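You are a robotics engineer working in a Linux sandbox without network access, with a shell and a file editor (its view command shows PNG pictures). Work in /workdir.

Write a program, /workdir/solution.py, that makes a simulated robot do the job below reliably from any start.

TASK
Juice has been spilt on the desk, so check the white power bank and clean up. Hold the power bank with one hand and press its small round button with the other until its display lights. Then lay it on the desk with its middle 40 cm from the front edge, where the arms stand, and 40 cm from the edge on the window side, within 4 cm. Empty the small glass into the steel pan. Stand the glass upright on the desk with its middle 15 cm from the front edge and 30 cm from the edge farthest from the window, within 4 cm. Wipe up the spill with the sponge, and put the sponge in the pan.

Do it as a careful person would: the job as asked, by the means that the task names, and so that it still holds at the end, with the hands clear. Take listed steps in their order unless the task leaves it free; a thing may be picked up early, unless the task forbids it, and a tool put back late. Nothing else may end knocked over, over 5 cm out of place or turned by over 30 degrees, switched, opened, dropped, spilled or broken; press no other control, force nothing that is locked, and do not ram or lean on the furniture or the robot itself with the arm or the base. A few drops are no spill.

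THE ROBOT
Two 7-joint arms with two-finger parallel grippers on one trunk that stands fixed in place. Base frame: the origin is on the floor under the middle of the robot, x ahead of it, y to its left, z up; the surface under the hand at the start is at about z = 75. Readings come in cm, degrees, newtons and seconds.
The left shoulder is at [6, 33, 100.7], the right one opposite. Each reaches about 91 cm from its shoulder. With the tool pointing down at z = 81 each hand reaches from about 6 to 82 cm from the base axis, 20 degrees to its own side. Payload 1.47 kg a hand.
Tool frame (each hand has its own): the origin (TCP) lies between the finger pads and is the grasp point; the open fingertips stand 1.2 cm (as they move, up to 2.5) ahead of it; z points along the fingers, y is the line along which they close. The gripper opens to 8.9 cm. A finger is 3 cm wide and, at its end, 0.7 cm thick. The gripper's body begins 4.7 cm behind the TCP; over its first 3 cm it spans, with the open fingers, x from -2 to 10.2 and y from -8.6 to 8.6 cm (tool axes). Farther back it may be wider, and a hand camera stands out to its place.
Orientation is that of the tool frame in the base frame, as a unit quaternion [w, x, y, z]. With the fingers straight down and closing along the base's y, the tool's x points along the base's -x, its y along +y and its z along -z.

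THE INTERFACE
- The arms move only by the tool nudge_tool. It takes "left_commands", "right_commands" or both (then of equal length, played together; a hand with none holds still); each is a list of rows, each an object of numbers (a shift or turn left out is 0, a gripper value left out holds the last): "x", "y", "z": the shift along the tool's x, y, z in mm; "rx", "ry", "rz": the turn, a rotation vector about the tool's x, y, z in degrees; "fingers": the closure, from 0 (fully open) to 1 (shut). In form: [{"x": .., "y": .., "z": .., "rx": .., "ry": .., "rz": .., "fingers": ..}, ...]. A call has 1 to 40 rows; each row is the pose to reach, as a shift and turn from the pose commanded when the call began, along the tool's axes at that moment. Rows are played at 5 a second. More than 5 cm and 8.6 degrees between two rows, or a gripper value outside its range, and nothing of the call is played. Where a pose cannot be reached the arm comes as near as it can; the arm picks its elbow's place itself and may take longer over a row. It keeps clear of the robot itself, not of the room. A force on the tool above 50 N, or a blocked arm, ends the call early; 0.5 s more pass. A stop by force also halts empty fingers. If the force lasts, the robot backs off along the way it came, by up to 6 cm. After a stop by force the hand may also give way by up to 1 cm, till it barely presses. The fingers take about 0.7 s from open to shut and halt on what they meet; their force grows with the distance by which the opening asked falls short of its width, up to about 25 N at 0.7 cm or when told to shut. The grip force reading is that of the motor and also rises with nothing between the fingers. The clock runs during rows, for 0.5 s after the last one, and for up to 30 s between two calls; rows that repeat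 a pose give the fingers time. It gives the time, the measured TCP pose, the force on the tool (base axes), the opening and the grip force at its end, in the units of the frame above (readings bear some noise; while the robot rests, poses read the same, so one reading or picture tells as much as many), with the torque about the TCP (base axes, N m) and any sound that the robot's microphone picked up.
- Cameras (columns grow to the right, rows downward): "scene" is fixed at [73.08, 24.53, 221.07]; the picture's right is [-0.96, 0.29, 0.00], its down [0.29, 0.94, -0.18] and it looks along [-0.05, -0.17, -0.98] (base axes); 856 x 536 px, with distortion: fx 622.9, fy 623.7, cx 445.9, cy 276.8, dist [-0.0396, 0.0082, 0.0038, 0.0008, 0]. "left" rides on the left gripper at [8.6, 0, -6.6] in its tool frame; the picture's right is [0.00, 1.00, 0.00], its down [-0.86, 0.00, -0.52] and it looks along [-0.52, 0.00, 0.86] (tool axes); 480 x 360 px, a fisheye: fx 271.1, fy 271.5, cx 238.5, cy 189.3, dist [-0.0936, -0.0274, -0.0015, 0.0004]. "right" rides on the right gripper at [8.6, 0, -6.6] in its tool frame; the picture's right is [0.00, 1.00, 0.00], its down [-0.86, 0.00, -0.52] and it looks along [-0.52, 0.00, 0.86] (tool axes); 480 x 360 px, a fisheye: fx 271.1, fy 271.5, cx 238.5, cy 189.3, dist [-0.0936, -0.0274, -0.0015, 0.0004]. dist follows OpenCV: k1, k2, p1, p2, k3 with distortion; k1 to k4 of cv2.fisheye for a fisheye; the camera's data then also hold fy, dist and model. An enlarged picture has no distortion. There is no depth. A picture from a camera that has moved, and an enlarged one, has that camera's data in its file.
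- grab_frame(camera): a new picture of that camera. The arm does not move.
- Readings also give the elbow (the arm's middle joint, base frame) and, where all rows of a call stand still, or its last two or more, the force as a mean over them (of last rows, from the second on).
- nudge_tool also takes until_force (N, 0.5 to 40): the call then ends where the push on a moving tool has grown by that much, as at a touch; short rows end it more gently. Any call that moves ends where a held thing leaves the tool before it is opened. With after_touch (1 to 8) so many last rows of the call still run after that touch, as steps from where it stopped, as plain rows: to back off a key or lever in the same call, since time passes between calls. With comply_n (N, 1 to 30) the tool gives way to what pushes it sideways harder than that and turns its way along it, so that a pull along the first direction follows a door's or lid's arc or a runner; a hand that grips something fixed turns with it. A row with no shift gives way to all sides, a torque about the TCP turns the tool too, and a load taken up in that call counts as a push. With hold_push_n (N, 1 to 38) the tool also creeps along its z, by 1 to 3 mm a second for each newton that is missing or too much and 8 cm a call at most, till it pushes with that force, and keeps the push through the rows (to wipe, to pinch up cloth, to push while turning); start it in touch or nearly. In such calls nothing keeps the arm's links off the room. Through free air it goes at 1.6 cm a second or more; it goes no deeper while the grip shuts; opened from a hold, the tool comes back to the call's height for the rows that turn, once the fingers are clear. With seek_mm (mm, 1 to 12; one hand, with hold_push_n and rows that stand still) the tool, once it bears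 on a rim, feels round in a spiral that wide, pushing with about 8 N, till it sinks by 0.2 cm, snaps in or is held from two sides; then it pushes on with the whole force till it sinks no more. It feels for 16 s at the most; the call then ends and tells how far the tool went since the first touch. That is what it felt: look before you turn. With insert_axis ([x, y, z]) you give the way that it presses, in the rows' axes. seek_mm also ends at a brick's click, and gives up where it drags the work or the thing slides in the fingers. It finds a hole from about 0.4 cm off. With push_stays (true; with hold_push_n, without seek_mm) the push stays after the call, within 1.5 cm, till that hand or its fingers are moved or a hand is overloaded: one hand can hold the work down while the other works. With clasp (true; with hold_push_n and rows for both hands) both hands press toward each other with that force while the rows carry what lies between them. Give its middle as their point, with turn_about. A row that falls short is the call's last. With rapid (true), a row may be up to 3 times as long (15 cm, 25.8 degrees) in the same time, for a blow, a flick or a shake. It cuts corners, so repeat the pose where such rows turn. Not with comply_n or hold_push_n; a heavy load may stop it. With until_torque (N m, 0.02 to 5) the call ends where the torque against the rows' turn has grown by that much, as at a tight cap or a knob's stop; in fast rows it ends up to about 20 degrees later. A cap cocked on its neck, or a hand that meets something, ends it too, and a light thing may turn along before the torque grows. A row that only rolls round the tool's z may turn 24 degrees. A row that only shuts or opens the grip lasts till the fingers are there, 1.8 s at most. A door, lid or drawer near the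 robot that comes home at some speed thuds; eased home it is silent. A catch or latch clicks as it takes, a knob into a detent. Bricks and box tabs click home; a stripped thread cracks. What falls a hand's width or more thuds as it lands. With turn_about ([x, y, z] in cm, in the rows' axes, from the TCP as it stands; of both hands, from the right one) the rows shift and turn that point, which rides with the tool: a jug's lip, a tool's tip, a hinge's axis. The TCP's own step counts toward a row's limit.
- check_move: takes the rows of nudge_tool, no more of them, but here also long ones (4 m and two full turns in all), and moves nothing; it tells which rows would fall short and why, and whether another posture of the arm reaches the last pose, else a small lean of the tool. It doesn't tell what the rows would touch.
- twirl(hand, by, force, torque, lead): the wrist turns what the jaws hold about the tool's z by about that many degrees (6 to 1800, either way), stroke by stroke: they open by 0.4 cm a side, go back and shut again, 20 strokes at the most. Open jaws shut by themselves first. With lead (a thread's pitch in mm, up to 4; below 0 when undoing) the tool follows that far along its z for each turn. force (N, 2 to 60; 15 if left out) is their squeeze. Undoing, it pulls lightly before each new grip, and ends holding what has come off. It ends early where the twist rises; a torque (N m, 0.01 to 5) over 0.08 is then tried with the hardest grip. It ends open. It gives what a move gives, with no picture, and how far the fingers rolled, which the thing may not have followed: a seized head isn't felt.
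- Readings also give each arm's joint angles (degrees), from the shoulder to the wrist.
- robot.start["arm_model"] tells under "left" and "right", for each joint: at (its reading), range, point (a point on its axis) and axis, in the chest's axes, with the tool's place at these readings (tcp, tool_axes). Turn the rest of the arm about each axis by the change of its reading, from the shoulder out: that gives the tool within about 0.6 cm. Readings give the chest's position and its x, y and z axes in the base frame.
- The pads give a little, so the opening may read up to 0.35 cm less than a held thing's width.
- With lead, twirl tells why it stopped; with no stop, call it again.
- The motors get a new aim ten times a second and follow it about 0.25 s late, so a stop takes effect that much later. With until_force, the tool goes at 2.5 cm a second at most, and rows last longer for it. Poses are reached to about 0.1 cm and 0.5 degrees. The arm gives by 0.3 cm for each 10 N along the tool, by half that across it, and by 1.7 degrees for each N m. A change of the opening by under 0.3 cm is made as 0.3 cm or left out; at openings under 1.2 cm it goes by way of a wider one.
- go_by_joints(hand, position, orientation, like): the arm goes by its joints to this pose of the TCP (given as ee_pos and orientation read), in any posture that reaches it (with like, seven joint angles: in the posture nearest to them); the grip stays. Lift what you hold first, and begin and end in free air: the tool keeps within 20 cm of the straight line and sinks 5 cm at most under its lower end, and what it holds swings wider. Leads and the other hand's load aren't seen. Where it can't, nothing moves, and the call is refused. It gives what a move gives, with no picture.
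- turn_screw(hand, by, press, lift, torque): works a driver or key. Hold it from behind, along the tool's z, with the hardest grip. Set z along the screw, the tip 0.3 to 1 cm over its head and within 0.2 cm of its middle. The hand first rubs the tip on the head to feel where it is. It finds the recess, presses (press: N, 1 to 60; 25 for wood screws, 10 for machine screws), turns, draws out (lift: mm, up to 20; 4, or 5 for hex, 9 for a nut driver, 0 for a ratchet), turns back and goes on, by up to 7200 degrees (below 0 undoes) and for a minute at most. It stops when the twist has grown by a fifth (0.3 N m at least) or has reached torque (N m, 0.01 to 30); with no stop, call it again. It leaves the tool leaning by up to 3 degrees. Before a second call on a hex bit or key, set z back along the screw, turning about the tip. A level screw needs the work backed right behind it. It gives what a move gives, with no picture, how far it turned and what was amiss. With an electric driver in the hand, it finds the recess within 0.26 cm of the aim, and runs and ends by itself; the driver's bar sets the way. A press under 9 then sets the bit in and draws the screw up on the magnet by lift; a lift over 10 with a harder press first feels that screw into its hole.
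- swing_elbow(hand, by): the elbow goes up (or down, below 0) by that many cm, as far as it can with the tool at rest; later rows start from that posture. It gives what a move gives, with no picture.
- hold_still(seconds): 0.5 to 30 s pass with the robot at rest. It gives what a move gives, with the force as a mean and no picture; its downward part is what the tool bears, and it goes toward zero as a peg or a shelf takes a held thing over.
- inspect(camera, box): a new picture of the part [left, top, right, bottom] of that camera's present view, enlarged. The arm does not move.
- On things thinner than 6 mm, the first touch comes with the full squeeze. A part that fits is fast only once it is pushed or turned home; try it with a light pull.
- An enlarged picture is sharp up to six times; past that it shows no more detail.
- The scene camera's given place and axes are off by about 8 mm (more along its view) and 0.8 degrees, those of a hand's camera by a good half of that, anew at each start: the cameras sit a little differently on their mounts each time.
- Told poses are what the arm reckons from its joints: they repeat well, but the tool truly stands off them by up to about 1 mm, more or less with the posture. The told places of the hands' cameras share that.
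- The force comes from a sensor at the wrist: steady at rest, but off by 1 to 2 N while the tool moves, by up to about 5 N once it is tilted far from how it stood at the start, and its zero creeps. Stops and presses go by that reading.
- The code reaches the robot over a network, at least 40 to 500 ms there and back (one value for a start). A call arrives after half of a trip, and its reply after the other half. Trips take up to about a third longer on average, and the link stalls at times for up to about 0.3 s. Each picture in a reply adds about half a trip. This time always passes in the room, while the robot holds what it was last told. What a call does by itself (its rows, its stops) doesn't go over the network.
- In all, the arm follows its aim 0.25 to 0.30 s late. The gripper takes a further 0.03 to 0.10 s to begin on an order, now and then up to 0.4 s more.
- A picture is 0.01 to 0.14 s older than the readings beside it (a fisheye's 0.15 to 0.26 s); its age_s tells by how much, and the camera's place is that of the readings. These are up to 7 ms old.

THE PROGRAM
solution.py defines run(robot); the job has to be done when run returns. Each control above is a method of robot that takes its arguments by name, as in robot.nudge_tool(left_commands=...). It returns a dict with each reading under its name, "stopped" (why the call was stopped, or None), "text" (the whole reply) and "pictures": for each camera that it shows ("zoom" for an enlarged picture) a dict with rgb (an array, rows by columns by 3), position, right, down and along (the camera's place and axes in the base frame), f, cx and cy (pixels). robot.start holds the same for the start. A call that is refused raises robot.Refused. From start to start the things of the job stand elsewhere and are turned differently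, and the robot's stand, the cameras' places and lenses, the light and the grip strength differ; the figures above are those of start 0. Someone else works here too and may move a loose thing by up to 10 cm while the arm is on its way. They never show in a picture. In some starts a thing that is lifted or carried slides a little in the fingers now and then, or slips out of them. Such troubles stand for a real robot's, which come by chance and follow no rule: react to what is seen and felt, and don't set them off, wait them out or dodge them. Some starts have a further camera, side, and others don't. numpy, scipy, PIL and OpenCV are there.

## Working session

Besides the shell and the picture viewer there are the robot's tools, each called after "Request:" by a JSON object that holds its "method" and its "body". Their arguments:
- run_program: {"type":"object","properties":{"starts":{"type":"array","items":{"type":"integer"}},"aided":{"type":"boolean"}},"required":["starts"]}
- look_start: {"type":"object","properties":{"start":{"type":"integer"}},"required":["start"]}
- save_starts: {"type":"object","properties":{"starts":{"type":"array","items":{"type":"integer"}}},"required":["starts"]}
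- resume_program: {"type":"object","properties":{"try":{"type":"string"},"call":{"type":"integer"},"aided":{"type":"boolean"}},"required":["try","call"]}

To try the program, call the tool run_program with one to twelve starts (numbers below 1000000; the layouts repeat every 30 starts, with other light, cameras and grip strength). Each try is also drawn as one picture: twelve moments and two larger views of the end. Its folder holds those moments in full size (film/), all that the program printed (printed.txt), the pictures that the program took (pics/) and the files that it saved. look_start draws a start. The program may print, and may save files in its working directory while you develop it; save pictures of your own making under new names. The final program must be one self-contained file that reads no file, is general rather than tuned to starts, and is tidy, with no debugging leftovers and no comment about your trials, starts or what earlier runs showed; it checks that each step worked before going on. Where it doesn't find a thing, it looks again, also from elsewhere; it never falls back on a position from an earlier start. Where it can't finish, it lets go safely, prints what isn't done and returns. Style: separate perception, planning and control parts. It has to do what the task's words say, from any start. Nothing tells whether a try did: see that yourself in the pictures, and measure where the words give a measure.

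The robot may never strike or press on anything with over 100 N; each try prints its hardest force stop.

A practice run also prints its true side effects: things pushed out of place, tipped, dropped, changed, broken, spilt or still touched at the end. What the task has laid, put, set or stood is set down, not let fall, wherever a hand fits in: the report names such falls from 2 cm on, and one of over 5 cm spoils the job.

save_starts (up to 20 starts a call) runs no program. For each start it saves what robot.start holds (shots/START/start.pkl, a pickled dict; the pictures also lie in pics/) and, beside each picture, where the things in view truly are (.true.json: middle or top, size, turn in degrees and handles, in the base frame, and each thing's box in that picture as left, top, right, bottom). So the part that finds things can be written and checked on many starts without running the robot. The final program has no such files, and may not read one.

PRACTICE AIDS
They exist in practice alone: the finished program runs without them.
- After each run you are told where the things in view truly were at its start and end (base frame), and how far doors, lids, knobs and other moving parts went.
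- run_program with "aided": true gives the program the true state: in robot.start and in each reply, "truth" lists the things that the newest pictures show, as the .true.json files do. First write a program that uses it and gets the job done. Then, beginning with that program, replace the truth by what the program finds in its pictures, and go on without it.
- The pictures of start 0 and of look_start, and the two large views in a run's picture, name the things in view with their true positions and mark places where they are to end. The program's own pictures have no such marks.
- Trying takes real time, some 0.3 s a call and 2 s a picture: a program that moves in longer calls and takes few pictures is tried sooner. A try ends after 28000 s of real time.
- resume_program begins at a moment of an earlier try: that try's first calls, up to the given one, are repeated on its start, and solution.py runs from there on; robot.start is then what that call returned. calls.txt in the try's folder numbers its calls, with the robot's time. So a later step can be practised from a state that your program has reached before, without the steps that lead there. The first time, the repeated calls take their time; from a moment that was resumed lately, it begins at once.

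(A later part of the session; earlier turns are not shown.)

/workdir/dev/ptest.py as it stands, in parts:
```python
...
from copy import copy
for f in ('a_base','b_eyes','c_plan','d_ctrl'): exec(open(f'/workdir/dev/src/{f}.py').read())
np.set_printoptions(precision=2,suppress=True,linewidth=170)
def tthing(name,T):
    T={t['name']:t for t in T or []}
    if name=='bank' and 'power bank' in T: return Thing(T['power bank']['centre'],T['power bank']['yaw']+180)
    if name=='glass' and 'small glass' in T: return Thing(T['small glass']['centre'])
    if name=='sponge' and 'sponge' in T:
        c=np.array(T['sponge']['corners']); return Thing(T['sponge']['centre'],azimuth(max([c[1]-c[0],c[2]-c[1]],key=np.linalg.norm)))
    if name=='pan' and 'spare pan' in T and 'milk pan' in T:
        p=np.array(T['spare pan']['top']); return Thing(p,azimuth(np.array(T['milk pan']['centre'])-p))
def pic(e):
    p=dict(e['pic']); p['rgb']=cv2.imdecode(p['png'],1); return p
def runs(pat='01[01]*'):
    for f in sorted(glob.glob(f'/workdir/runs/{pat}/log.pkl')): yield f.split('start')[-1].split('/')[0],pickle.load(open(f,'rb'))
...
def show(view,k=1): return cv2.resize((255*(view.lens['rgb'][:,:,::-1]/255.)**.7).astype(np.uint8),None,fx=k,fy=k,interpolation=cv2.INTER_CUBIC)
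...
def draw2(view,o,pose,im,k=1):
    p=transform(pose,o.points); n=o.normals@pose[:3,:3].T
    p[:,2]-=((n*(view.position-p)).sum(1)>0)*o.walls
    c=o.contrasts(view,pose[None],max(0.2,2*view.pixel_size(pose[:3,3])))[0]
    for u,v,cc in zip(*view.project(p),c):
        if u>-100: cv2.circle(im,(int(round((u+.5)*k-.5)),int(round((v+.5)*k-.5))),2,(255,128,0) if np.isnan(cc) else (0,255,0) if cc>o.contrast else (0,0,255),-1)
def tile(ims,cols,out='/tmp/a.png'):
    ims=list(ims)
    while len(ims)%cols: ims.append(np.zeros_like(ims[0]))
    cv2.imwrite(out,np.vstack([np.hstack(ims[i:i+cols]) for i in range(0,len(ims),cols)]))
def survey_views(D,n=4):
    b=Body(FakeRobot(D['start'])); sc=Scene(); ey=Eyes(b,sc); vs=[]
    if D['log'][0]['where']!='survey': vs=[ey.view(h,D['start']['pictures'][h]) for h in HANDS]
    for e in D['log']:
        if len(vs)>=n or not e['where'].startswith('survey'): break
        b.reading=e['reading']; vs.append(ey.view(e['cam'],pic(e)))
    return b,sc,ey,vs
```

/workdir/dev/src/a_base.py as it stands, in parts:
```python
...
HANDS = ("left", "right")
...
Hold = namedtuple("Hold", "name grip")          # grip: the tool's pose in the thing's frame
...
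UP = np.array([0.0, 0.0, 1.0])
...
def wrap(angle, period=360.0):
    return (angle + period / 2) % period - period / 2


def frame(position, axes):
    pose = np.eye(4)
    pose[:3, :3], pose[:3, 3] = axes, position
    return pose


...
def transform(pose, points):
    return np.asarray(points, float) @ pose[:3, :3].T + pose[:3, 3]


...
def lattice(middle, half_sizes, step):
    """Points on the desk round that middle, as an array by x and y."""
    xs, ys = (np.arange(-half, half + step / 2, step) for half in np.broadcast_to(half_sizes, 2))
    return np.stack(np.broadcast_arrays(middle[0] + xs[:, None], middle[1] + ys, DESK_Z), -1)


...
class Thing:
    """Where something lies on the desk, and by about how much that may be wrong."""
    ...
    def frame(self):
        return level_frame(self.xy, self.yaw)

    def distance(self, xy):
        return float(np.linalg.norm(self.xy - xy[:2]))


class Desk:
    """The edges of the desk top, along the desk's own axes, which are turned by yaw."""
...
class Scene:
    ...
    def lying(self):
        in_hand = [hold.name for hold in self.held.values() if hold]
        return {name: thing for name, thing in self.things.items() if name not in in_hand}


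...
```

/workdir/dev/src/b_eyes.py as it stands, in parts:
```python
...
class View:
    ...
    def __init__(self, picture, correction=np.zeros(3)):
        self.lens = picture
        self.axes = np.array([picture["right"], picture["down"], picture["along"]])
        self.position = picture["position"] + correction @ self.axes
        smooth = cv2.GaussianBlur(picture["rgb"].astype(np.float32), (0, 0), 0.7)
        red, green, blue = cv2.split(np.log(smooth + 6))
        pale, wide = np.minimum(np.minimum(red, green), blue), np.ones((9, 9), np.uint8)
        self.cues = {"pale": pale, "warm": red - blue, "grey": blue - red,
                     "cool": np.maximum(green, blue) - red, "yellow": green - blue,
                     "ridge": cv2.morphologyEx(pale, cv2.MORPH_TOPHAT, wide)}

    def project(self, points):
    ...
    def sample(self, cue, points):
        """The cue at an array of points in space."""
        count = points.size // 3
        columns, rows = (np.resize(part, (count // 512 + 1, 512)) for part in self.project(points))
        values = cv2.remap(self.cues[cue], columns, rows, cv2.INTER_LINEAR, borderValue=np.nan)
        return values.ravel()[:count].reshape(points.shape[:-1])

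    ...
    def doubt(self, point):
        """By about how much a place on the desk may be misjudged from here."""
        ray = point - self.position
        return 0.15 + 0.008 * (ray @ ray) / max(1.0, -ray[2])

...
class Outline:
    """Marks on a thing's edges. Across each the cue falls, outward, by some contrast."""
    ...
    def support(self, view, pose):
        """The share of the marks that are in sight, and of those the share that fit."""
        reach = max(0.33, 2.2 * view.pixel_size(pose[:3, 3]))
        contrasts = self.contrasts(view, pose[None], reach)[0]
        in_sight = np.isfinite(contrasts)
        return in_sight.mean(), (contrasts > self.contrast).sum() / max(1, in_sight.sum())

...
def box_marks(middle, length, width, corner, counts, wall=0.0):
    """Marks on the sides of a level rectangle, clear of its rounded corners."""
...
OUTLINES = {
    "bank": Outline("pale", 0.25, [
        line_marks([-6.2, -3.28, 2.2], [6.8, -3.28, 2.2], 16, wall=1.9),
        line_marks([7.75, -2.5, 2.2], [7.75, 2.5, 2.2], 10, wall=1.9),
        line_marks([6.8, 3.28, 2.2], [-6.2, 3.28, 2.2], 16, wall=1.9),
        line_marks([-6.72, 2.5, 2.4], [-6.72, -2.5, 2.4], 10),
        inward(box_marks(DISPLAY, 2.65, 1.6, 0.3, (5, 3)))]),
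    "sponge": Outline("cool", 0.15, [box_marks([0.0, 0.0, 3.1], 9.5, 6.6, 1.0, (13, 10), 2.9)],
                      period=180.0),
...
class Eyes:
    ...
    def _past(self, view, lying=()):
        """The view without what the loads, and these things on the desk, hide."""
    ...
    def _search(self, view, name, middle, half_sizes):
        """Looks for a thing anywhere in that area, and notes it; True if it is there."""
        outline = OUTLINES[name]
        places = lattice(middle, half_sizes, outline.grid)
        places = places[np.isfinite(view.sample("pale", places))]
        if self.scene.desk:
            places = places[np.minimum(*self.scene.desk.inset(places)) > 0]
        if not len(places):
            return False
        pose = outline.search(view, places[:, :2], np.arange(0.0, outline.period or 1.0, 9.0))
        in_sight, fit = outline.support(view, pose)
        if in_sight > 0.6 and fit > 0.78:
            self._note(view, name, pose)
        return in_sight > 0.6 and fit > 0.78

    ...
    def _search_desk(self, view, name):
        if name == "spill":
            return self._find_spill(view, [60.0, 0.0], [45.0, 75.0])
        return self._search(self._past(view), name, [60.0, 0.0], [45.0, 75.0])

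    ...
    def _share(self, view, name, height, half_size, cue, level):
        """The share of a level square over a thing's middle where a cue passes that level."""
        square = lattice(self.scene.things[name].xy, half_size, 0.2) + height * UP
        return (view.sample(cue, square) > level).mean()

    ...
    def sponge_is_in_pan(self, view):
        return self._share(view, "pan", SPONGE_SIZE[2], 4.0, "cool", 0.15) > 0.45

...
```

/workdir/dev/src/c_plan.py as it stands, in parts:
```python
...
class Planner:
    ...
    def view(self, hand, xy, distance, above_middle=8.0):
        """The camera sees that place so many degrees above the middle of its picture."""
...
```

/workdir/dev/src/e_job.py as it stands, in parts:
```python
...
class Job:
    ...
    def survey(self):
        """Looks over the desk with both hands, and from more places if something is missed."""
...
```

View /tmp/a.png

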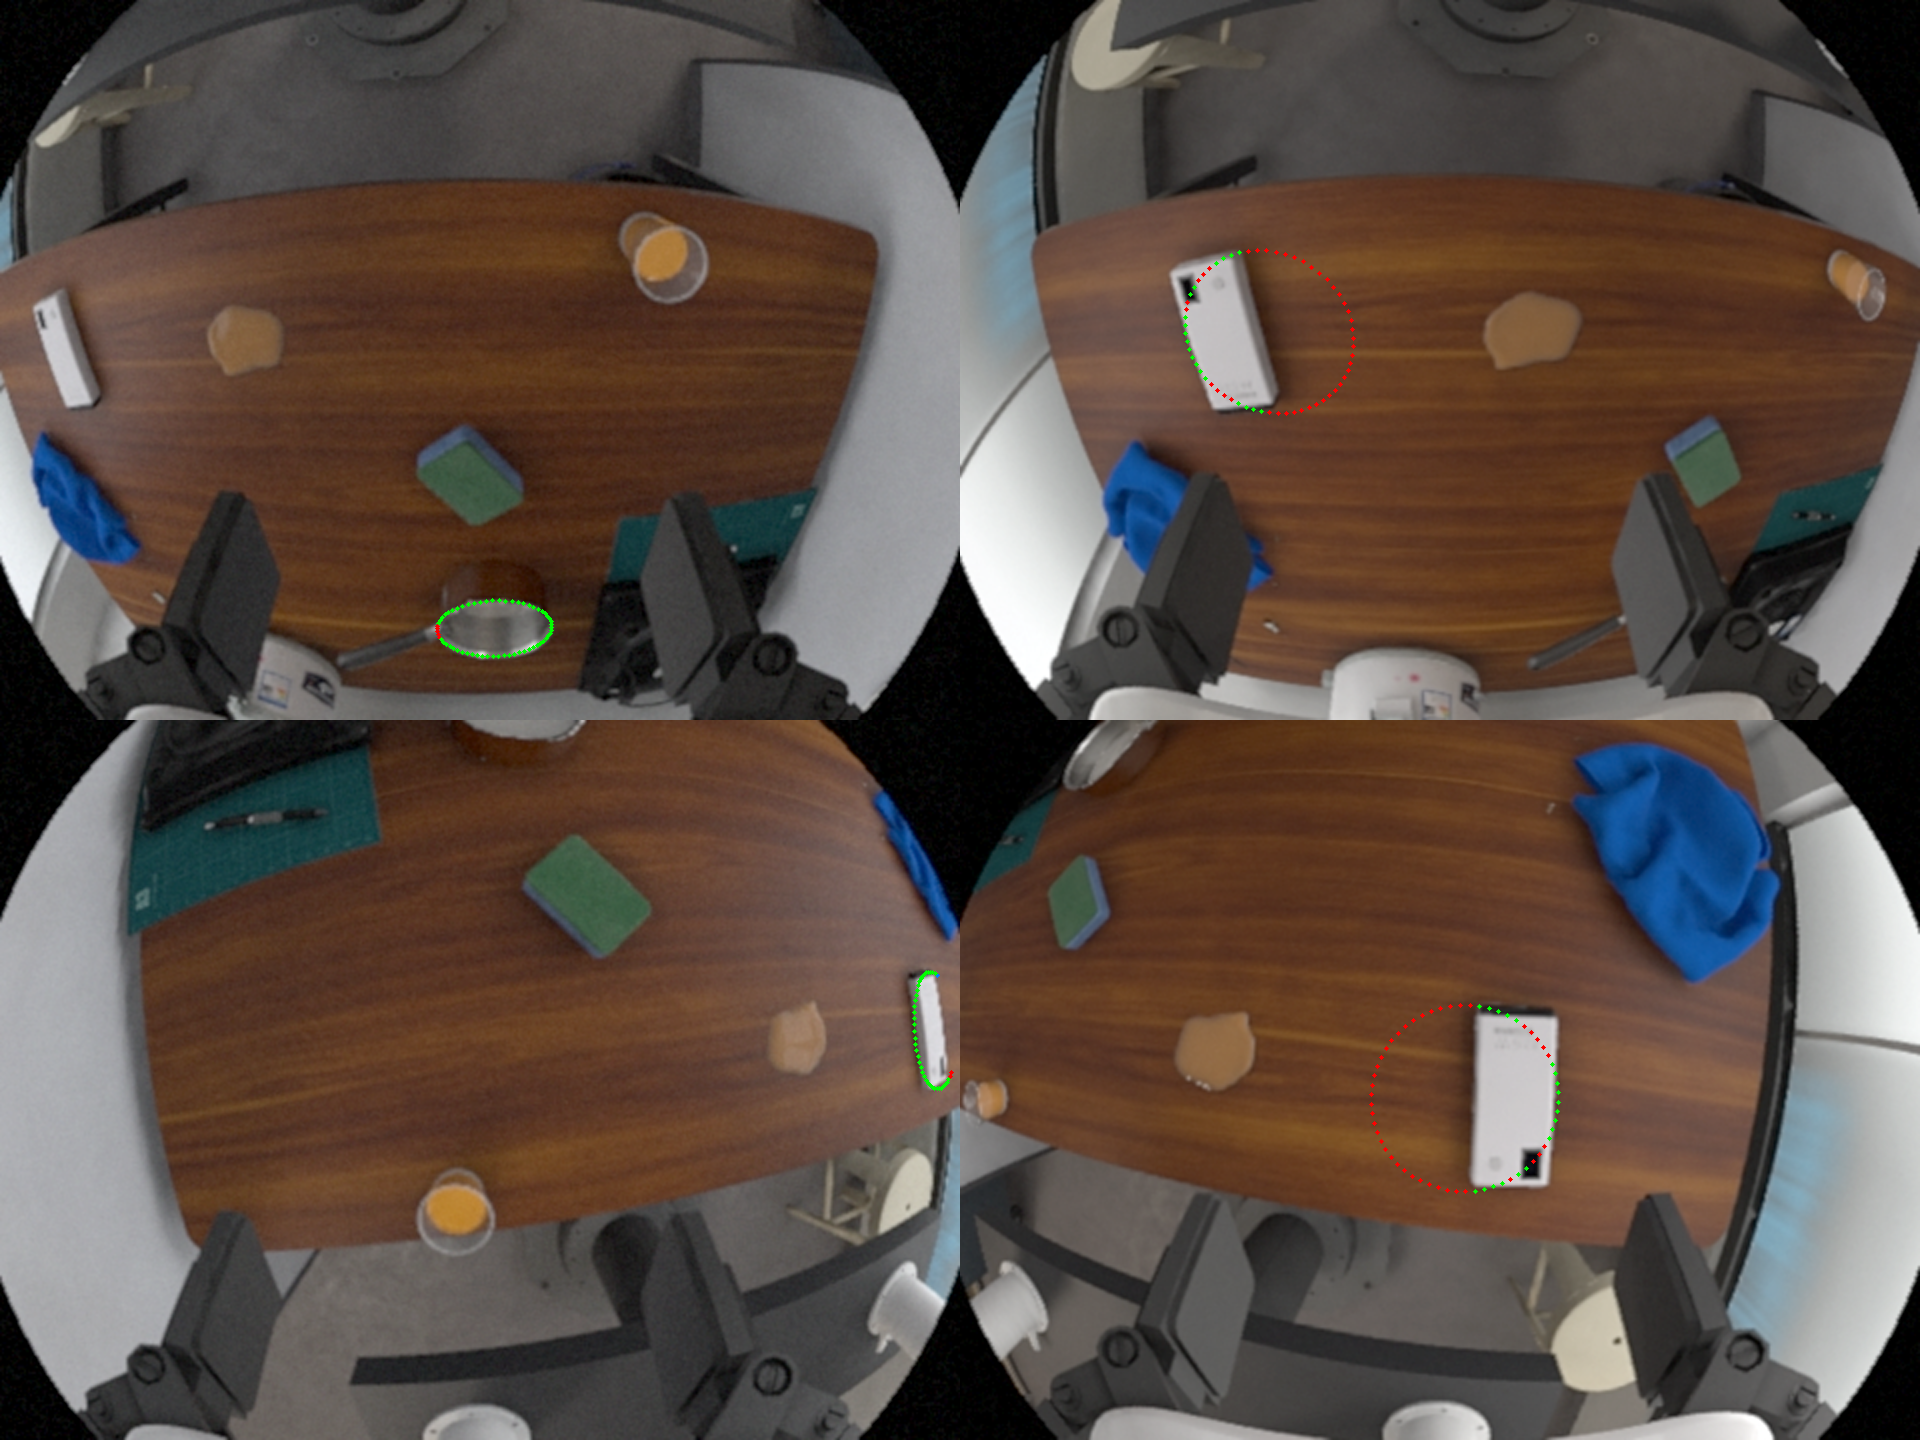

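```bash
cd /workdir/dev; python3 - <<'P'
def sub(f,a,b):
    s=open(f'src/{f}.py').read(); assert s.count(a)==1,(f,a,s.count(a)); open(f'src/{f}.py','w').write(s.replace(a,b))
sub('b_eyes','''        """Looks for a thing anywhere in that area, and notes it; True if it is there."""
        outline = OUTLINES[name]
        places = lattice(middle, half_sizes, outline.grid)
        places = places[np.isfinite(view.sample("pale", places))]
''','''        """Looks for a thing in that area, wherever no other one shows; True if it is there."""
        outline, free = OUTLINES[name], self._past(view, self.scene.lying().keys() - {name})
        places = lattice(middle, half_sizes, outline.grid) + outline.points[0, 2] * UP
        places = places[np.isfinite(free.sample("pale", places))]
''')
P
cat > /tmp/t_fp.py <<'E'
exec(open('/workdir/dev/ptest.py').read())
tot={n:[0,0,0] for n in OUTLINES}
for s,D in runs(sys.argv[1]):
    top=[t for t in D['start']['truth'] if t['name']=='repair desk'][0]['top']
    b,sc,ey,vs=survey_views(D,4); ok=ey.survey(vs)
    true={n:tthing(n,D['start']['truth']) for n in OUTLINES}
    print(s,ok,{n:round(t.distance(true[n].xy),1) for n,t in sc.things.items() if true.get(n)},flush=True)
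    for i,e in enumerate(D['log']):
        b.reading=e['reading']
        for h in HANDS: sc.held[h]=e['held'][h] and Hold(*e['held'][h])
        for n in OUTLINES: true[n]=tthing(n,e['truth']) or (Thing(*e['things'][n]) if n in e['things'] else true[n])
        v=ey.view(e['cam'],pic(e))
        for n in OUTLINES:
            sc.things={k:t for k,t in true.items() if k!=n and t}
            if n in [h.name for h in sc.held.values() if h] or not true[n]: continue
            tot[n][0]+=1
            if ey._search_desk(v,n):
                tot[n][1]+=1
                if sc.things[n].distance(true[n].xy)>3.5:
                    tot[n][2]+=1; print('   FALSE',s,i,e['where'],n,sc.things[n].xy,true[n].xy,OUTLINES[n].support(ey._past(v),sc.things[n].frame),flush=True)
print(tot)
E
(python3 /tmp/t_fp.py '01[01]*' > /tmp/fp1.txt 2>&1 &  python3 /tmp/t_fp.py '01[23]*' > /tmp/fp2.txt 2>&1; wait); cat /tmp/fp1.txt /tmp/fp2.txt
```

```text
0 True {'bank': 0.4, 'sponge': 0.4, 'pan': 0.2, 'glass': 0.2}
   FALSE 0 10 check_bank>light_display>press_button sponge [ 73.23 -40.09] [41.7  7.4] (np.float64(1.0), np.float64(0.8043478260869565))
   FALSE 0 19 empty_glass>pour>bring_over_pan>look sponge [ 76.97 -42.14] [41.7  7.4] (np.float64(0.6739130434782609), np.float64(0.8387096774193549))
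   FALSE 0 21 empty_glass>pour>look sponge [ 76.82 -42.01] [41.7  7.4] (np.float64(0.7391304347826086), np.float64(0.7941176470588235))
   FALSE 0 22 empty_glass>put_at_goal>lay>look sponge [69.25 36.91] [41.7  7.4] (np.float64(1.0), np.float64(0.8043478260869565))
1 True {'bank': 0.3, 'sponge': 0.3, 'pan': 0.5, 'glass': 0.5}
12 True {'bank': 0.1, 'sponge': 0.4, 'pan': 0.1, 'glass': 0.4}
   FALSE 12 2 check_bank>fetch>locate>look_at sponge [ 61.67 -63.25] [56.  11.1] (np.float64(1.0), np.float64(0.782608695652174))
13 True {'bank': 0.2, 'sponge': 0.3, 'pan': 0.1, 'glass': 0.2}
   FALSE 13 5 check_bank>fetch>take>look sponge [ 74.19 -39.95] [35.  18.3] (np.float64(0.6521739130434783), np.float64(0.8))
   FALSE 13 14 empty_glass>fetch>locate>look_at sponge [69.32 37.99] [35.  18.3] (np.float64(0.6304347826086957), np.float64(0.7931034482758621))
   FALSE 13 19 empty_glass>pour>bring_over_pan>look sponge [71.15 35.53] [35.  18.3] (np.float64(1.0), np.float64(0.8043478260869565))
16 True {'bank': 0.2, 'sponge': 0.3, 'pan': 0.1, 'glass': 0.4}
   FALSE 16 13 check_bank>fetch>take>look sponge [ 66.17 -45.77] [52.1 17.2] (np.float64(0.6086956521739131), np.float64(0.8571428571428571))
   FALSE 16 18 check_bank>fetch>take>look sponge [ 66.08 -45.37] [52.1 17.2] (np.float64(0.6521739130434783), np.float64(0.8333333333333334))
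17 True {'bank': 0.1, 'sponge': 0.2, 'pan': 0.4, 'glass': 0.4}
2 True {'bank': 0.3, 'sponge': 0.4, 'pan': 0.2, 'glass': 0.7}
   FALSE 2 8 check_bank>light_display>press_button sponge [ 84.47 -55.1 ] [42.2 17.5] (np.float64(1.0), np.float64(0.8043478260869565))
   FALSE 2 19 empty_glass>pour>bring_over_pan>look sponge [ 70.5  -46.01] [42.2 17.5] (np.float64(1.0), np.float64(0.782608695652174))
21 True {'bank': 0.4, 'sponge': 0.4, 'pan': 0.8, 'glass': 0.4}
   FALSE 21 8 check_bank>light_display>press_button sponge [ 78.2  -45.13] [61.6 12.6] (np.float64(1.0), np.float64(0.8043478260869565))
   FALSE 21 9 check_bank>light_display>press_button sponge [ 81.1  -46.92] [61.6 12.6] (np.float64(1.0), np.float64(0.8043478260869565))
   FALSE 21 10 check_bank>light_display>press_button sponge [ 81.66 -46.84] [61.6 12.6] (np.float64(1.0), np.float64(0.8043478260869565))
   FALSE 21 14 empty_glass>fetch>locate>look_at sponge [76.05 32.78] [61.6 12.6] (np.float64(1.0), np.float64(0.8695652173913043))
   FALSE 21 21 empty_glass>pour>look sponge [79.3  32.38] [61.6 12.6] (np.float64(0.6304347826086957), np.float64(0.7931034482758621))
23 True {'bank': 0.1, 'sponge': 0.3, 'pan': 0.4, 'glass': 0.1}
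   FALSE 23 8 check_bank>light_display>press_button sponge [ 66.4  -54.43] [64.1  1.1] (np.float64(1.0), np.float64(0.8478260869565217))
27 True {'bank': 0.7, 'sponge': 0.3, 'pan': 1.1, 'glass': 0.4}
   FALSE 27 14 check_bank>light_display>press_button sponge [ 87.63 -42.66] [48.8 18.5] (np.float64(1.0), np.float64(0.782608695652174))
   FALSE 27 15 check_bank>light_display>press_button sponge [ 87.75 -43.13] [48.8 18.5] (np.float64(1.0), np.float64(0.8043478260869565))
   FALSE 27 26 empty_glass>pour sponge [ 70.35 -51.39] [48.8 18.5] (np.float64(1.0), np.float64(0.8695652173913043))
   FALSE 27 27 empty_glass>pour>look sponge [ 78.32 -41.76] [48.8 18.5] (np.float64(1.0), np.float64(0.8043478260869565))
   FALSE 27 30 empty_glass>fetch_for_goal>fetch>take>look sponge [80.94 36.  ] [48.8 18.5] (np.float64(1.0), np.float64(0.8260869565217391))
28 True {'bank': 0.2, 'sponge': 0.5, 'pan': 0.5, 'glass': 0.2}
   FALSE 28 10 check_bank>light_display>press_button sponge [ 80.53 -40.15] [39.3 29.6] (np.float64(0.9347826086956522), np.float64(0.813953488372093))
   FALSE 28 18 empty_glass>fetch>take>look sponge [73.38 55.35] [39.3 29.6] (np.float64(0.6521739130434783), np.float64(0.8666666666666667))
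3 True {'bank': 0.5, 'sponge': 0.6, 'pan': 0.8, 'glass': 0.3}
   FALSE 3 3 check_bank>fetch>take>look sponge [ 99.72 -53.83] [65.1 -4.6] (np.float64(1.0), np.float64(0.9565217391304348))
   FALSE 3 4 check_bank>fetch>take>look sponge [ 86.64 -39.51] [65.1 -4.6] (np.float64(1.0), np.float64(0.8043478260869565))
4 True {'bank': 0.4, 'sponge': 0.2, 'pan': 0.4, 'glass': 0.2}
   FALSE 4 2 check_bank>fetch>locate>look_at sponge [ 66.8  -48.44] [39.8 27.6] (np.float64(1.0), np.float64(0.782608695652174))
   FALSE 4 15 empty_glass>fetch>take>look sponge [ 67.63 -49.  ] [39.8 27.6] (np.float64(0.717391304347826), np.float64(0.9393939393939394))
{'bank': [401, 171, 0], 'sponge': [432, 169, 29], 'pan': [484, 70, 0], 'glass': [417, 114, 0]}
5 True {'bank': 0.3, 'sponge': 0.1, 'pan': 0.7, 'glass': 0.3}
   FALSE 5 4 check_bank>fetch>locate>look_at sponge [ 66.08 -53.41] [47.5  2.7] (np.float64(0.6304347826086957), np.float64(0.7931034482758621))
   FALSE 5 5 check_bank>fetch>take sponge [ 89.41 -56.49] [47.5  2.7] (np.float64(1.0), np.float64(0.782608695652174))
6 True {'bank': 0.4, 'sponge': 0.1, 'pan': 0.7, 'glass': 0.1}
   FALSE 6 8 check_bank>light_display>press_button sponge [ 85.93 -47.27] [51.9 11.2] (np.float64(1.0), np.float64(0.8695652173913043))
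7 True {'bank': 0.2, 'sponge': 0.3, 'pan': 0.4, 'glass': 0.4}
10 True {'bank': 0.2, 'sponge': 0.2, 'pan': 1.1, 'glass': 0.3}
   FALSE 10 8 check_bank>light_display>press_button sponge [ 82.38 -43.01] [47.   5.2] (np.float64(1.0), np.float64(0.8260869565217391))
11 True {'bank': 0.3, 'sponge': 0.3, 'pan': 0.3, 'glass': 0.2}
   FALSE 11 7 check_bank>light_display>press_button sponge [ 78.6  -40.94] [45.5  6.8] (np.float64(1.0), np.float64(0.8260869565217391))
   FALSE 11 16 clean_up>inspect>locate>look_at sponge [ 73.57 -41.35] [45.5  6.8] (np.float64(0.6956521739130435), np.float64(0.8125))
14 True {'bank': 0.4, 'sponge': 0.4, 'pan': 0.2, 'glass': 0.2}
   FALSE 14 6 check_bank>fetch>take sponge [ 79.49 -40.13] [35.2 17.6] (np.float64(1.0), np.float64(0.782608695652174))
   FALSE 14 8 check_bank>light_display>press_button sponge [ 74.06 -41.24] [35.2 17.6] (np.float64(1.0), np.float64(0.9130434782608695))
15 True {'bank': 0.4, 'sponge': 0.4, 'pan': 0.6, 'glass': 0.3}
   FALSE 15 7 check_bank>light_display>press_button sponge [ 73.15 -39.15] [33.3 18.4] (np.float64(1.0), np.float64(0.782608695652174))
   FALSE 15 8 check_bank>light_display>press_button sponge [ 73.67 -40.1 ] [33.3 18.4] (np.float64(1.0), np.float64(0.8043478260869565))
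   FALSE 15 11 empty_glass>fetch>locate>look_at sponge [69.47 37.99] [33.3 18.4] (np.float64(0.6304347826086957), np.float64(0.8275862068965517))
18 True {'bank': 0.0, 'sponge': 0.2, 'pan': 1.1, 'glass': 0.3}
19 True {'bank': 0.5, 'sponge': 0.3, 'pan': 0.1, 'glass': 0.2}
   FALSE 19 8 check_bank>light_display>press_button sponge [ 75.75 -42.11] [56.1  3.9] (np.float64(1.0), np.float64(0.8478260869565217))
20 True {'bank': 0.2, 'sponge': 0.1, 'pan': 0.1, 'glass': 0.3}
   FALSE 20 11 check_bank>light_display>press_button sponge [ 83.58 -48.95] [40.2 -0.2] (np.float64(1.0), np.float64(0.8695652173913043))
22 True {'bank': 0.1, 'sponge': 0.1, 'pan': 0.4, 'glass': 0.1}
24 True {'bank': 0.2, 'sponge': 0.3, 'pan': 0.1, 'glass': 0.1}
25 True {'bank': 0.2, 'sponge': 0.3, 'pan': 0.6, 'glass': 0.2}
8 True {'bank': 0.8, 'sponge': 0.4, 'pan': 0.3, 'glass': 0.3}
   FALSE 8 11 empty_glass>fetch>locate>look_at sponge [75.96 42.5 ] [42.5 21.3] (np.float64(0.9565217391304348), np.float64(0.7954545454545454))
   FALSE 8 14 empty_glass>pour>bring_to_pan sponge [76.15 40.95] [42.5 21.3] (np.float64(1.0), np.float64(0.8043478260869565))
9 True {'bank': 0.1, 'sponge': 0.3, 'pan': 0.1, 'glass': 0.1}
   FALSE 9 23 empty_glass>fetch>take sponge [75.84 35.71] [66.3 -3.6] (np.float64(1.0), np.float64(0.782608695652174))
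   FALSE 9 24 empty_glass>fetch>take sponge [75.6  35.59] [66.3 -3.6] (np.float64(1.0), np.float64(0.8043478260869565))
{'bank': [406, 266, 0], 'sponge': [406, 226, 17], 'pan': [432, 127, 0], 'glass': [419, 180, 0]}
```

```bash
cd /workdir/dev; cat > /tmp/t_col.py <<'E'
exec(open('/workdir/dev/ptest.py').read())
for s,D in list(runs('01[0123]*'))[::2]:
    top=[t for t in D['start']['truth'] if t['name']=='repair desk'][0]['top']
    b,sc,ey,vs=survey_views(D,4); t=tthing('sponge',D['start']['truth'])
    face=transform(t.frame,lattice([0,0],[3.5,2.2],.4)-[0,0,75-3.2])
    sides=np.vstack([m[:,:3] for m in [box_marks([0,0,1.2],9.2,6.4,1,(10,8))]]); nrm=box_marks([0,0,1.2],9.2,6.4,1,(10,8))[:,3:6]@t.frame[:3,:3].T; sides=transform(t.frame,sides)
    mat=lattice([top[0]-3,top[1]+45],[3,8],.5); cloth=lattice([top[0]-1,top[1]-49],[6,6],.5)+[0,0,2]
    def f(c,cue,sel=None):
        a=np.hstack([v.sample(cue,c)[(sel(v) if sel else slice(None))].ravel() for v in vs]); return np.nanpercentile(a,[5,50,95])
    sel=lambda v:((v.position-sides)*nrm).sum(1)>0.55*np.linalg.norm(v.position-sides,axis=1)
    print(s,'cool: top',f(face,'cool'),'side',f(sides,'cool',sel),'mat',f(mat,'cool'),'cloth',f(cloth,'cool'),'| yel top',f(face,'yellow'),'mat',f(mat,'yellow'))
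E
python3 /tmp/t_col.py
```

```text
0 cool: top [0.36 0.47 0.6 ] side [0.54 0.56 0.57] mat [0.26 1.03 1.24] cloth [2.14 2.38 2.61] | yel top [0.34 0.39 0.45] mat [-0.07 -0.03  0.01]
12 cool: top [0.35 0.47 0.56] side [0.51 0.52 0.53] mat [0.23 1.07 1.22] cloth [2.16 2.43 2.65] | yel top [0.3  0.36 0.41] mat [-0.08 -0.05  0.  ]
16 cool: top [0.33 0.43 0.52] side [0.44 0.47 0.52] mat [0.23 0.97 1.1 ] cloth [2.11 2.41 2.61] | yel top [0.34 0.38 0.45] mat [-0.04 -0.02  0.03]
2 cool: top [0.35 0.44 0.56] side [0.54 0.55 0.58] mat [0.44 1.01 1.16] cloth [2.18 2.45 2.67] | yel top [0.31 0.37 0.45] mat [-0.06 -0.03 -0.01]
23 cool: top [0.37 0.49 0.56] side [0.47 0.52 0.54] mat [0.39 1.08 1.24] cloth [2.15 2.46 2.69] | yel top [0.28 0.34 0.4 ] mat [-0.1  -0.06 -0.03]
28 cool: top [0.32 0.44 0.53] side [0.53 0.56 0.57] mat [0.29 1.03 1.18] cloth [2.13 2.44 2.62] | yel top [0.27 0.37 0.46] mat [-0.07 -0.04  0.02]
4 cool: top [0.27 0.43 0.49] side [0.46 0.5  0.54] mat [0.33 1.01 1.1 ] cloth [2.13 2.45 2.66] | yel top [0.28 0.38 0.44] mat [-0.05 -0.03  0.  ]
6 cool: top [0.35 0.45 0.53] side [0.13 0.35 0.36] mat [0.08 0.97 1.15] cloth [2.05 2.34 2.5 ] | yel top [0.37 0.42 0.46] mat [-0.05 -0.    0.06]
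10 cool: top [0.4  0.48 0.56] side nan mat [0.26 1.02 1.19] cloth [2.17 2.42 2.62] | yel top [0.34 0.38 0.42] mat [-0.08 -0.04  0.02]
14 cool: top [0.28 0.42 0.55] side [0.36 0.41 0.42] mat [0.36 1.04 1.16] cloth [2.09 2.38 2.58] | yel top [0.33 0.4  0.44] mat [-0.06 -0.04  0.02]
18 cool: top [0.34 0.45 0.6 ] side [0.39 0.4  0.46] mat [0.33 1.03 1.15] cloth [2.12 2.49 2.64] | yel top [0.33 0.38 0.42] mat [-0.05 -0.03  0.02]
20 cool: top [0.43 0.5  0.56] side nan mat [0.31 1.07 1.17] cloth [2.17 2.45 2.71] | yel top [0.32 0.37 0.41] mat [-0.08 -0.05 -0.  ]
24 cool: top [0.33 0.41 0.55] side [0.41 0.44 0.45] mat [0.12 1.01 1.18] cloth [2.19 2.44 2.59] | yel top [0.3  0.34 0.42] mat [-0.07 -0.04  0.04]
8 cool: top [0.33 0.48 0.57] side [-0.05  0.44  0.49] mat [0.31 1.04 1.2 ] cloth [2.17 2.45 2.66] | yel top [0.31 0.38 0.43] mat [-0.07 -0.04  0.01]
```

```bash
cd /workdir/dev; cat > /tmp/t_sp.py <<'E'
exec(open('/workdir/dev/ptest.py').read())
mode=sys.argv[1]; o=OUTLINES['sponge']
errs=[];fits=[];miss=0;false=0;found=0;N=0;inpan=[]
for s,D in runs('01[0123]*'):
    top=[t for t in D['start']['truth'] if t['name']=='repair desk'][0]['top']
    b,sc,ey,vs=survey_views(D,4); sc.desk=Desk(top[0]-43.2,top[1]-60,top[1]+60)
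    true={n:tthing(n,D['start']['truth']) for n in OUTLINES}; stowed=False
    for i,e in enumerate(D['log']):
        b.reading=e['reading']
        for h in HANDS: sc.held[h]=e['held'][h] and Hold(*e['held'][h])
        for n in OUTLINES: true[n]=tthing(n,e['truth']) or (Thing(*e['things'][n]) if n in e['things'] else true[n])
        v=ey.view(e['cam'],pic(e))
        if mode=='tri': v.cues['cool']=np.maximum(-0.1,0.45-np.abs(v.cues['cool']-0.45))
        if 'sponge' in [h.name for h in sc.held.values() if h]: continue
        sc.things={k:t for k,t in true.items() if k!='sponge' and t}
        if 'inspect' in e['where'] and e['where'].startswith('clean_up') and o.support(v,true['pan'].frame)[0]>.8: inpan.append((true['sponge'].distance(true['pan'].xy)<4,ey._share(v,'pan',3.2,4.,'cool',.15)))
        if true['sponge'].distance(true['pan'].xy)<4: continue
        N+=1; ins=o.support(ey._past(v),true['sponge'].frame)[0]
        if ey._search_desk(v,'sponge'):
            t=sc.things['sponge']; d=t.distance(true['sponge'].xy); sup=o.support(ey._past(v),t.frame)
            if d>3.5: false+=1; print('FALSE',s,i,t.xy,sup)
            else: found+=1; errs.append((d,abs(wrap(t.yaw-true['sponge'].yaw,180)),t.doubt,sup[1]))
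        elif ins>0.8:
            miss+=1
            if v.doubt(true['sponge'].frame[:3,3])<0.7: print('miss',s,i,e['where'],ins,v.doubt(true['sponge'].frame[:3,3]))
errs=np.array(errs); print(mode,N,'found',found,'false',false,'miss',miss)
near=errs[errs[:,2]<.45]; print('near',len(near),np.percentile(near,[1,50,90,100],axis=0)); print('all',np.percentile(errs,[1,50,90,100],axis=0))
print('inpan',sorted(round(x,2) for a,x in inpan if a),sorted(round(x,2) for a,x in inpan if not a))
E
(python3 /tmp/t_sp.py old > /tmp/fp1.txt 2>&1 &  python3 /tmp/t_sp.py tri > /tmp/fp2.txt 2>&1; wait); grep -v FALSE /tmp/fp1.txt; cat /tmp/fp2.txt
```

```text
miss 1 29 clean_up>fetch>take>look 0.8913043478260869 0.2835421430864886
old 773 found 349 false 46 miss 19
near 131 [[0.03 0.05 0.26 1.  ]
 [0.18 0.36 0.34 1.  ]
 [0.32 0.67 0.43 1.  ]
 [0.48 1.05 0.45 1.  ]]
all [[0.03 0.   0.27 0.86]
 [0.23 0.36 0.53 1.  ]
 [0.46 0.87 0.78 1.  ]
 [1.19 2.22 1.08 1.  ]]
inpan [np.float64(0.76), np.float64(0.76), np.float64(0.76), np.float64(0.76), np.float64(0.77), np.float64(0.77), np.float64(0.77), np.float64(0.77), np.float64(0.77), np.float64(0.77), np.float64(0.77), np.float64(0.78), np.float64(0.78), np.float64(0.78), np.float64(0.78), np.float64(0.78), np.float64(0.78), np.float64(0.78), np.float64(0.79), np.float64(0.79), np.float64(0.79), np.float64(0.79), np.float64(0.79), np.float64(0.79), np.float64(0.79), np.float64(0.79)] [np.float64(0.0), np.float64(0.0), np.float64(0.0), np.float64(0.0), np.float64(0.0), np.float64(0.0), np.float64(0.0), np.float64(0.0), np.float64(0.0), np.float64(0.0), np.float64(0.0), np.float64(0.0), np.float64(0.0)]
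FALSE 0 21 [71.51 35.58] (np.float64(0.6086956521739131), np.float64(0.8214285714285714))
miss 1 29 clean_up>fetch>take>look 0.8913043478260869 0.2835421430864886
miss 9 10 check_bank>light_display>press_button 1.0 0.4913347385875534
tri 773 found 358 false 1 miss 27
near 136 [[0.04 0.03 0.26 0.96]
 [0.18 0.36 0.34 1.  ]
 [0.33 0.84 0.43 1.  ]
 [0.49 1.74 0.45 1.  ]]
all [[0.04 0.   0.27 0.8 ]
 [0.23 0.43 0.53 1.  ]
 [0.45 1.21 0.79 1.  ]
 [1.26 5.82 1.09 1.  ]]
inpan [np.float64(0.76), np.float64(0.76), np.float64(0.76), np.float64(0.76), np.float64(0.77), np.float64(0.77), np.float64(0.77), np.float64(0.77), np.float64(0.77), np.float64(0.77), np.float64(0.77), np.float64(0.78), np.float64(0.78), np.float64(0.78), np.float64(0.78), np.float64(0.78), np.float64(0.78), np.float64(0.78), np.float64(0.79), np.float64(0.79), np.float64(0.79), np.float64(0.79), np.float64(0.79), np.float64(0.79), np.float64(0.79), np.float64(0.79)] [np.float64(0.0), np.float64(0.0), np.float64(0.0), np.float64(0.0), np.float64(0.0), np.float64(0.0), np.float64(0.0), np.float64(0.0), np.float64(0.0), np.float64(0.0), np.float64(0.0), np.float64(0.0), np.float64(0.0)]
```

```bash
cd /workdir/dev; cat > /tmp/t_sp2.py <<'E'
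exec(open('/workdir/dev/ptest.py').read())
o=OUTLINES['sponge']; ims=[]
for pat,i in (('01[01]_start1',29),('013_start9',10),('01[01]_start0',21)):
  for s,D in runs(pat):
    top=[t for t in D['start']['truth'] if t['name']=='repair desk'][0]['top']
    b,sc,ey,vs=survey_views(D,4); sc.desk=Desk(top[0]-43.2,top[1]-60,top[1]+60); e=D['log'][i]; b.reading=e['reading']
    for h in HANDS: sc.held[h]=e['held'][h] and Hold(*e['held'][h])
    true={n:tthing(n,e['truth']) or Thing(*e['things'][n]) for n in OUTLINES}
    v=ey.view(e['cam'],pic(e)); v.cues['cool']=np.maximum(-0.1,0.45-np.abs(v.cues['cool']-0.45))
    sc.things={k:t for k,t in true.items() if k!='sponge'}
    print({k:t.xy for k,t in true.items()},o.support(v,true['sponge'].frame))
    im=show(v,1.5); draw2(v,o,true['sponge'].frame,im,1.5)
    if ey._search_desk(v,'sponge'): draw2(v,o,sc.things['sponge'].frame,im,1.5)
    ims+=[im,cv2.resize(cv2.applyColorMap((np.nan_to_num((ey._past(v,sc.things.keys()-{'sponge'}).cues['cool']+.2)/.7).clip(0,1)*255).astype(np.uint8),cv2.COLORMAP_JET),None,fx=1.5,fy=1.5)]
tile(ims,2)
E
python3 /tmp/t_sp2.py
```

```text
{'bank': array([ 69., -20.]), 'sponge': array([33.9, 10.8]), 'pan': array([74.5, 14.1]), 'glass': array([44.2, 30.1])} (np.float64(0.9130434782608695), np.float64(0.7619047619047619))
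{'bank': array([45.9, -9.9]), 'sponge': array([66.3, -3.6]), 'pan': array([79.8, 15.4]), 'glass': array([62. , 30.4])} (np.float64(1.0), np.float64(0.30434782608695654))
{'bank': array([ 69. , -19.9]), 'sponge': array([41.7,  7.4]), 'pan': array([61.6, -4.2]), 'glass': array([62.5,  0.1])} (np.float64(0.0), np.float64(0.0))
```

View /tmp/a.png

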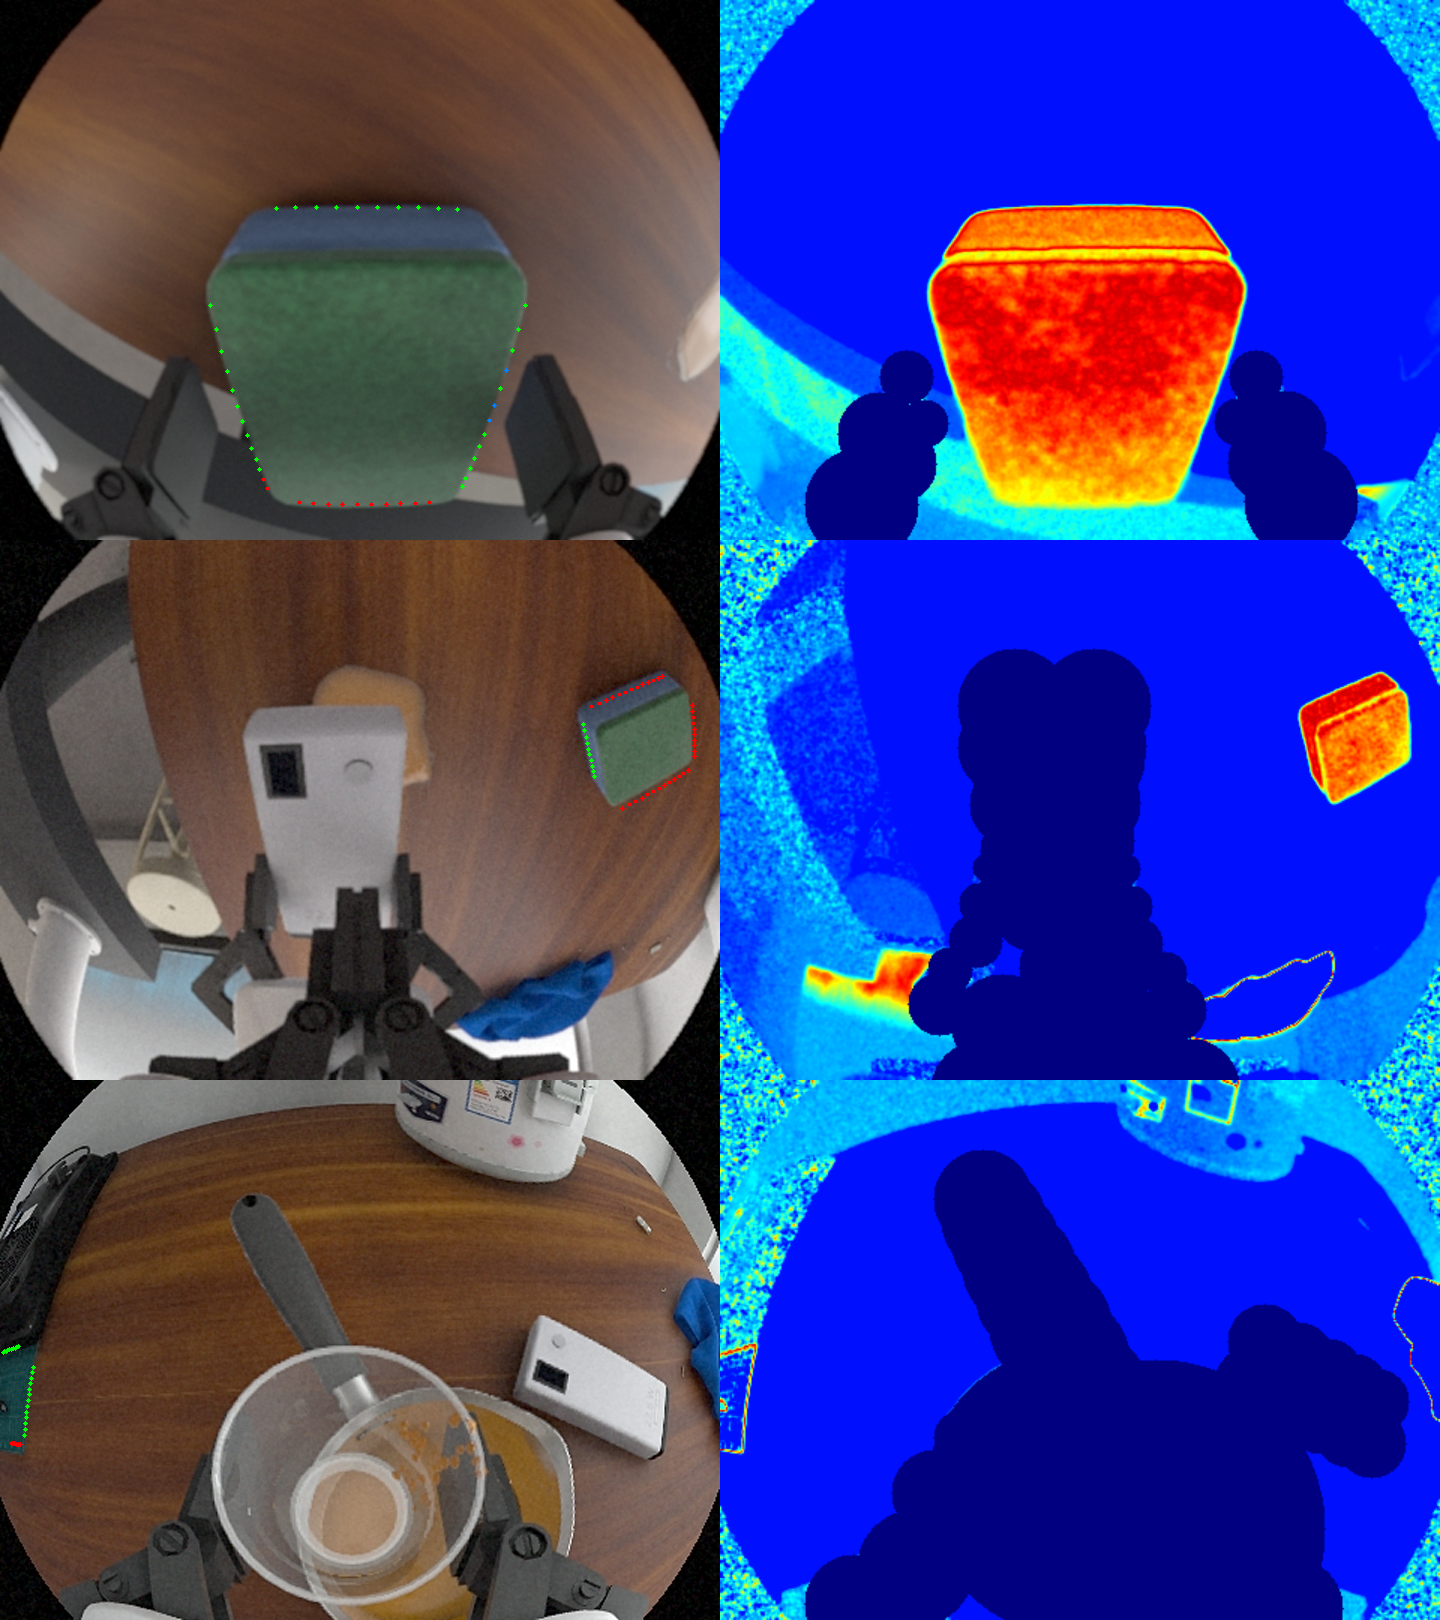

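```bash
cd /workdir/dev; python3 - <<'P'
def sub(f,a,b):
    s=open(f'src/{f}.py').read(); assert s.count(a)==1,(f,a,s.count(a)); open(f'src/{f}.py','w').write(s.replace(a,b))
sub('b_eyes','''        self.cues = {"pale": pale, "warm": red - blue, "grey": blue - red,
                     "cool": np.maximum(green, blue) - red, "yellow": green - blue,
                     "ridge": cv2.morphologyEx(pale, cv2.MORPH_TOPHAT, wide)}
''','''        foam = 0.45 - np.abs(np.maximum(green, blue) - red - 0.45)      # a dull green or blue
        self.cues = {"pale": pale, "warm": red - blue, "grey": blue - red, "yellow": green - blue,
                     "foam": cv2.morphologyEx(foam.clip(-0.15), cv2.MORPH_OPEN, wide[:4, :4]),
                     "ridge": cv2.morphologyEx(pale, cv2.MORPH_TOPHAT, wide)}
'''.replace('[:4, :4]','[:5, :5]'))
sub('b_eyes','Outline("cool", 0.15,','Outline("foam", 0.1,')
sub('b_eyes','4.0, "cool", 0.15)','4.0, "foam", 0.15)')
P
sed -i "/if mode=='tri'/d; s/'cool',.15/'foam',.15/; s/runs('01\[0123\]\*')/runs(mode)/" /tmp/t_sp.py
(python3 /tmp/t_sp.py '01[01]*' > /tmp/fp1.txt 2>&1 &  python3 /tmp/t_sp.py '01[23]*' > /tmp/fp2.txt 2>&1; wait); cat /tmp/fp1.txt /tmp/fp2.txt | sed 's/np.float64//g'
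```

```text
01[01]* 419 found 151 false 0 miss 7
near 69 [[0.05 0.02 0.26 0.93]
 [0.19 0.3  0.33 1.  ]
 [0.32 0.74 0.43 1.  ]
 [0.5  0.89 0.45 1.  ]]
all [[0.05 0.02 0.26 0.8 ]
 [0.23 0.36 0.48 1.  ]
 [0.43 1.03 0.86 1.  ]
 [0.93 3.98 1.22 1.  ]]
inpan [] []
01[23]* 354 found 221 false 0 miss 10
near 68 [[0.02 0.05 0.3  1.  ]
 [0.16 0.41 0.38 1.  ]
 [0.32 0.73 0.44 1.  ]
 [0.44 1.33 0.45 1.  ]]
all [[0.02 0.   0.3  0.95]
 [0.25 0.47 0.56 1.  ]
 [0.46 1.08 0.79 1.  ]
 [1.24 7.4  0.96 1.  ]]
inpan [(0.76), (0.76), (0.76), (0.76), (0.77), (0.77), (0.77), (0.77), (0.77), (0.77), (0.77), (0.77), (0.77), (0.78), (0.78), (0.78), (0.78), (0.78), (0.78), (0.78), (0.78), (0.79), (0.79), (0.79), (0.79), (0.79)] [(0.0), (0.0), (0.0), (0.0), (0.0), (0.0), (0.0), (0.0), (0.0), (0.0), (0.0), (0.0), (0.0)]
```

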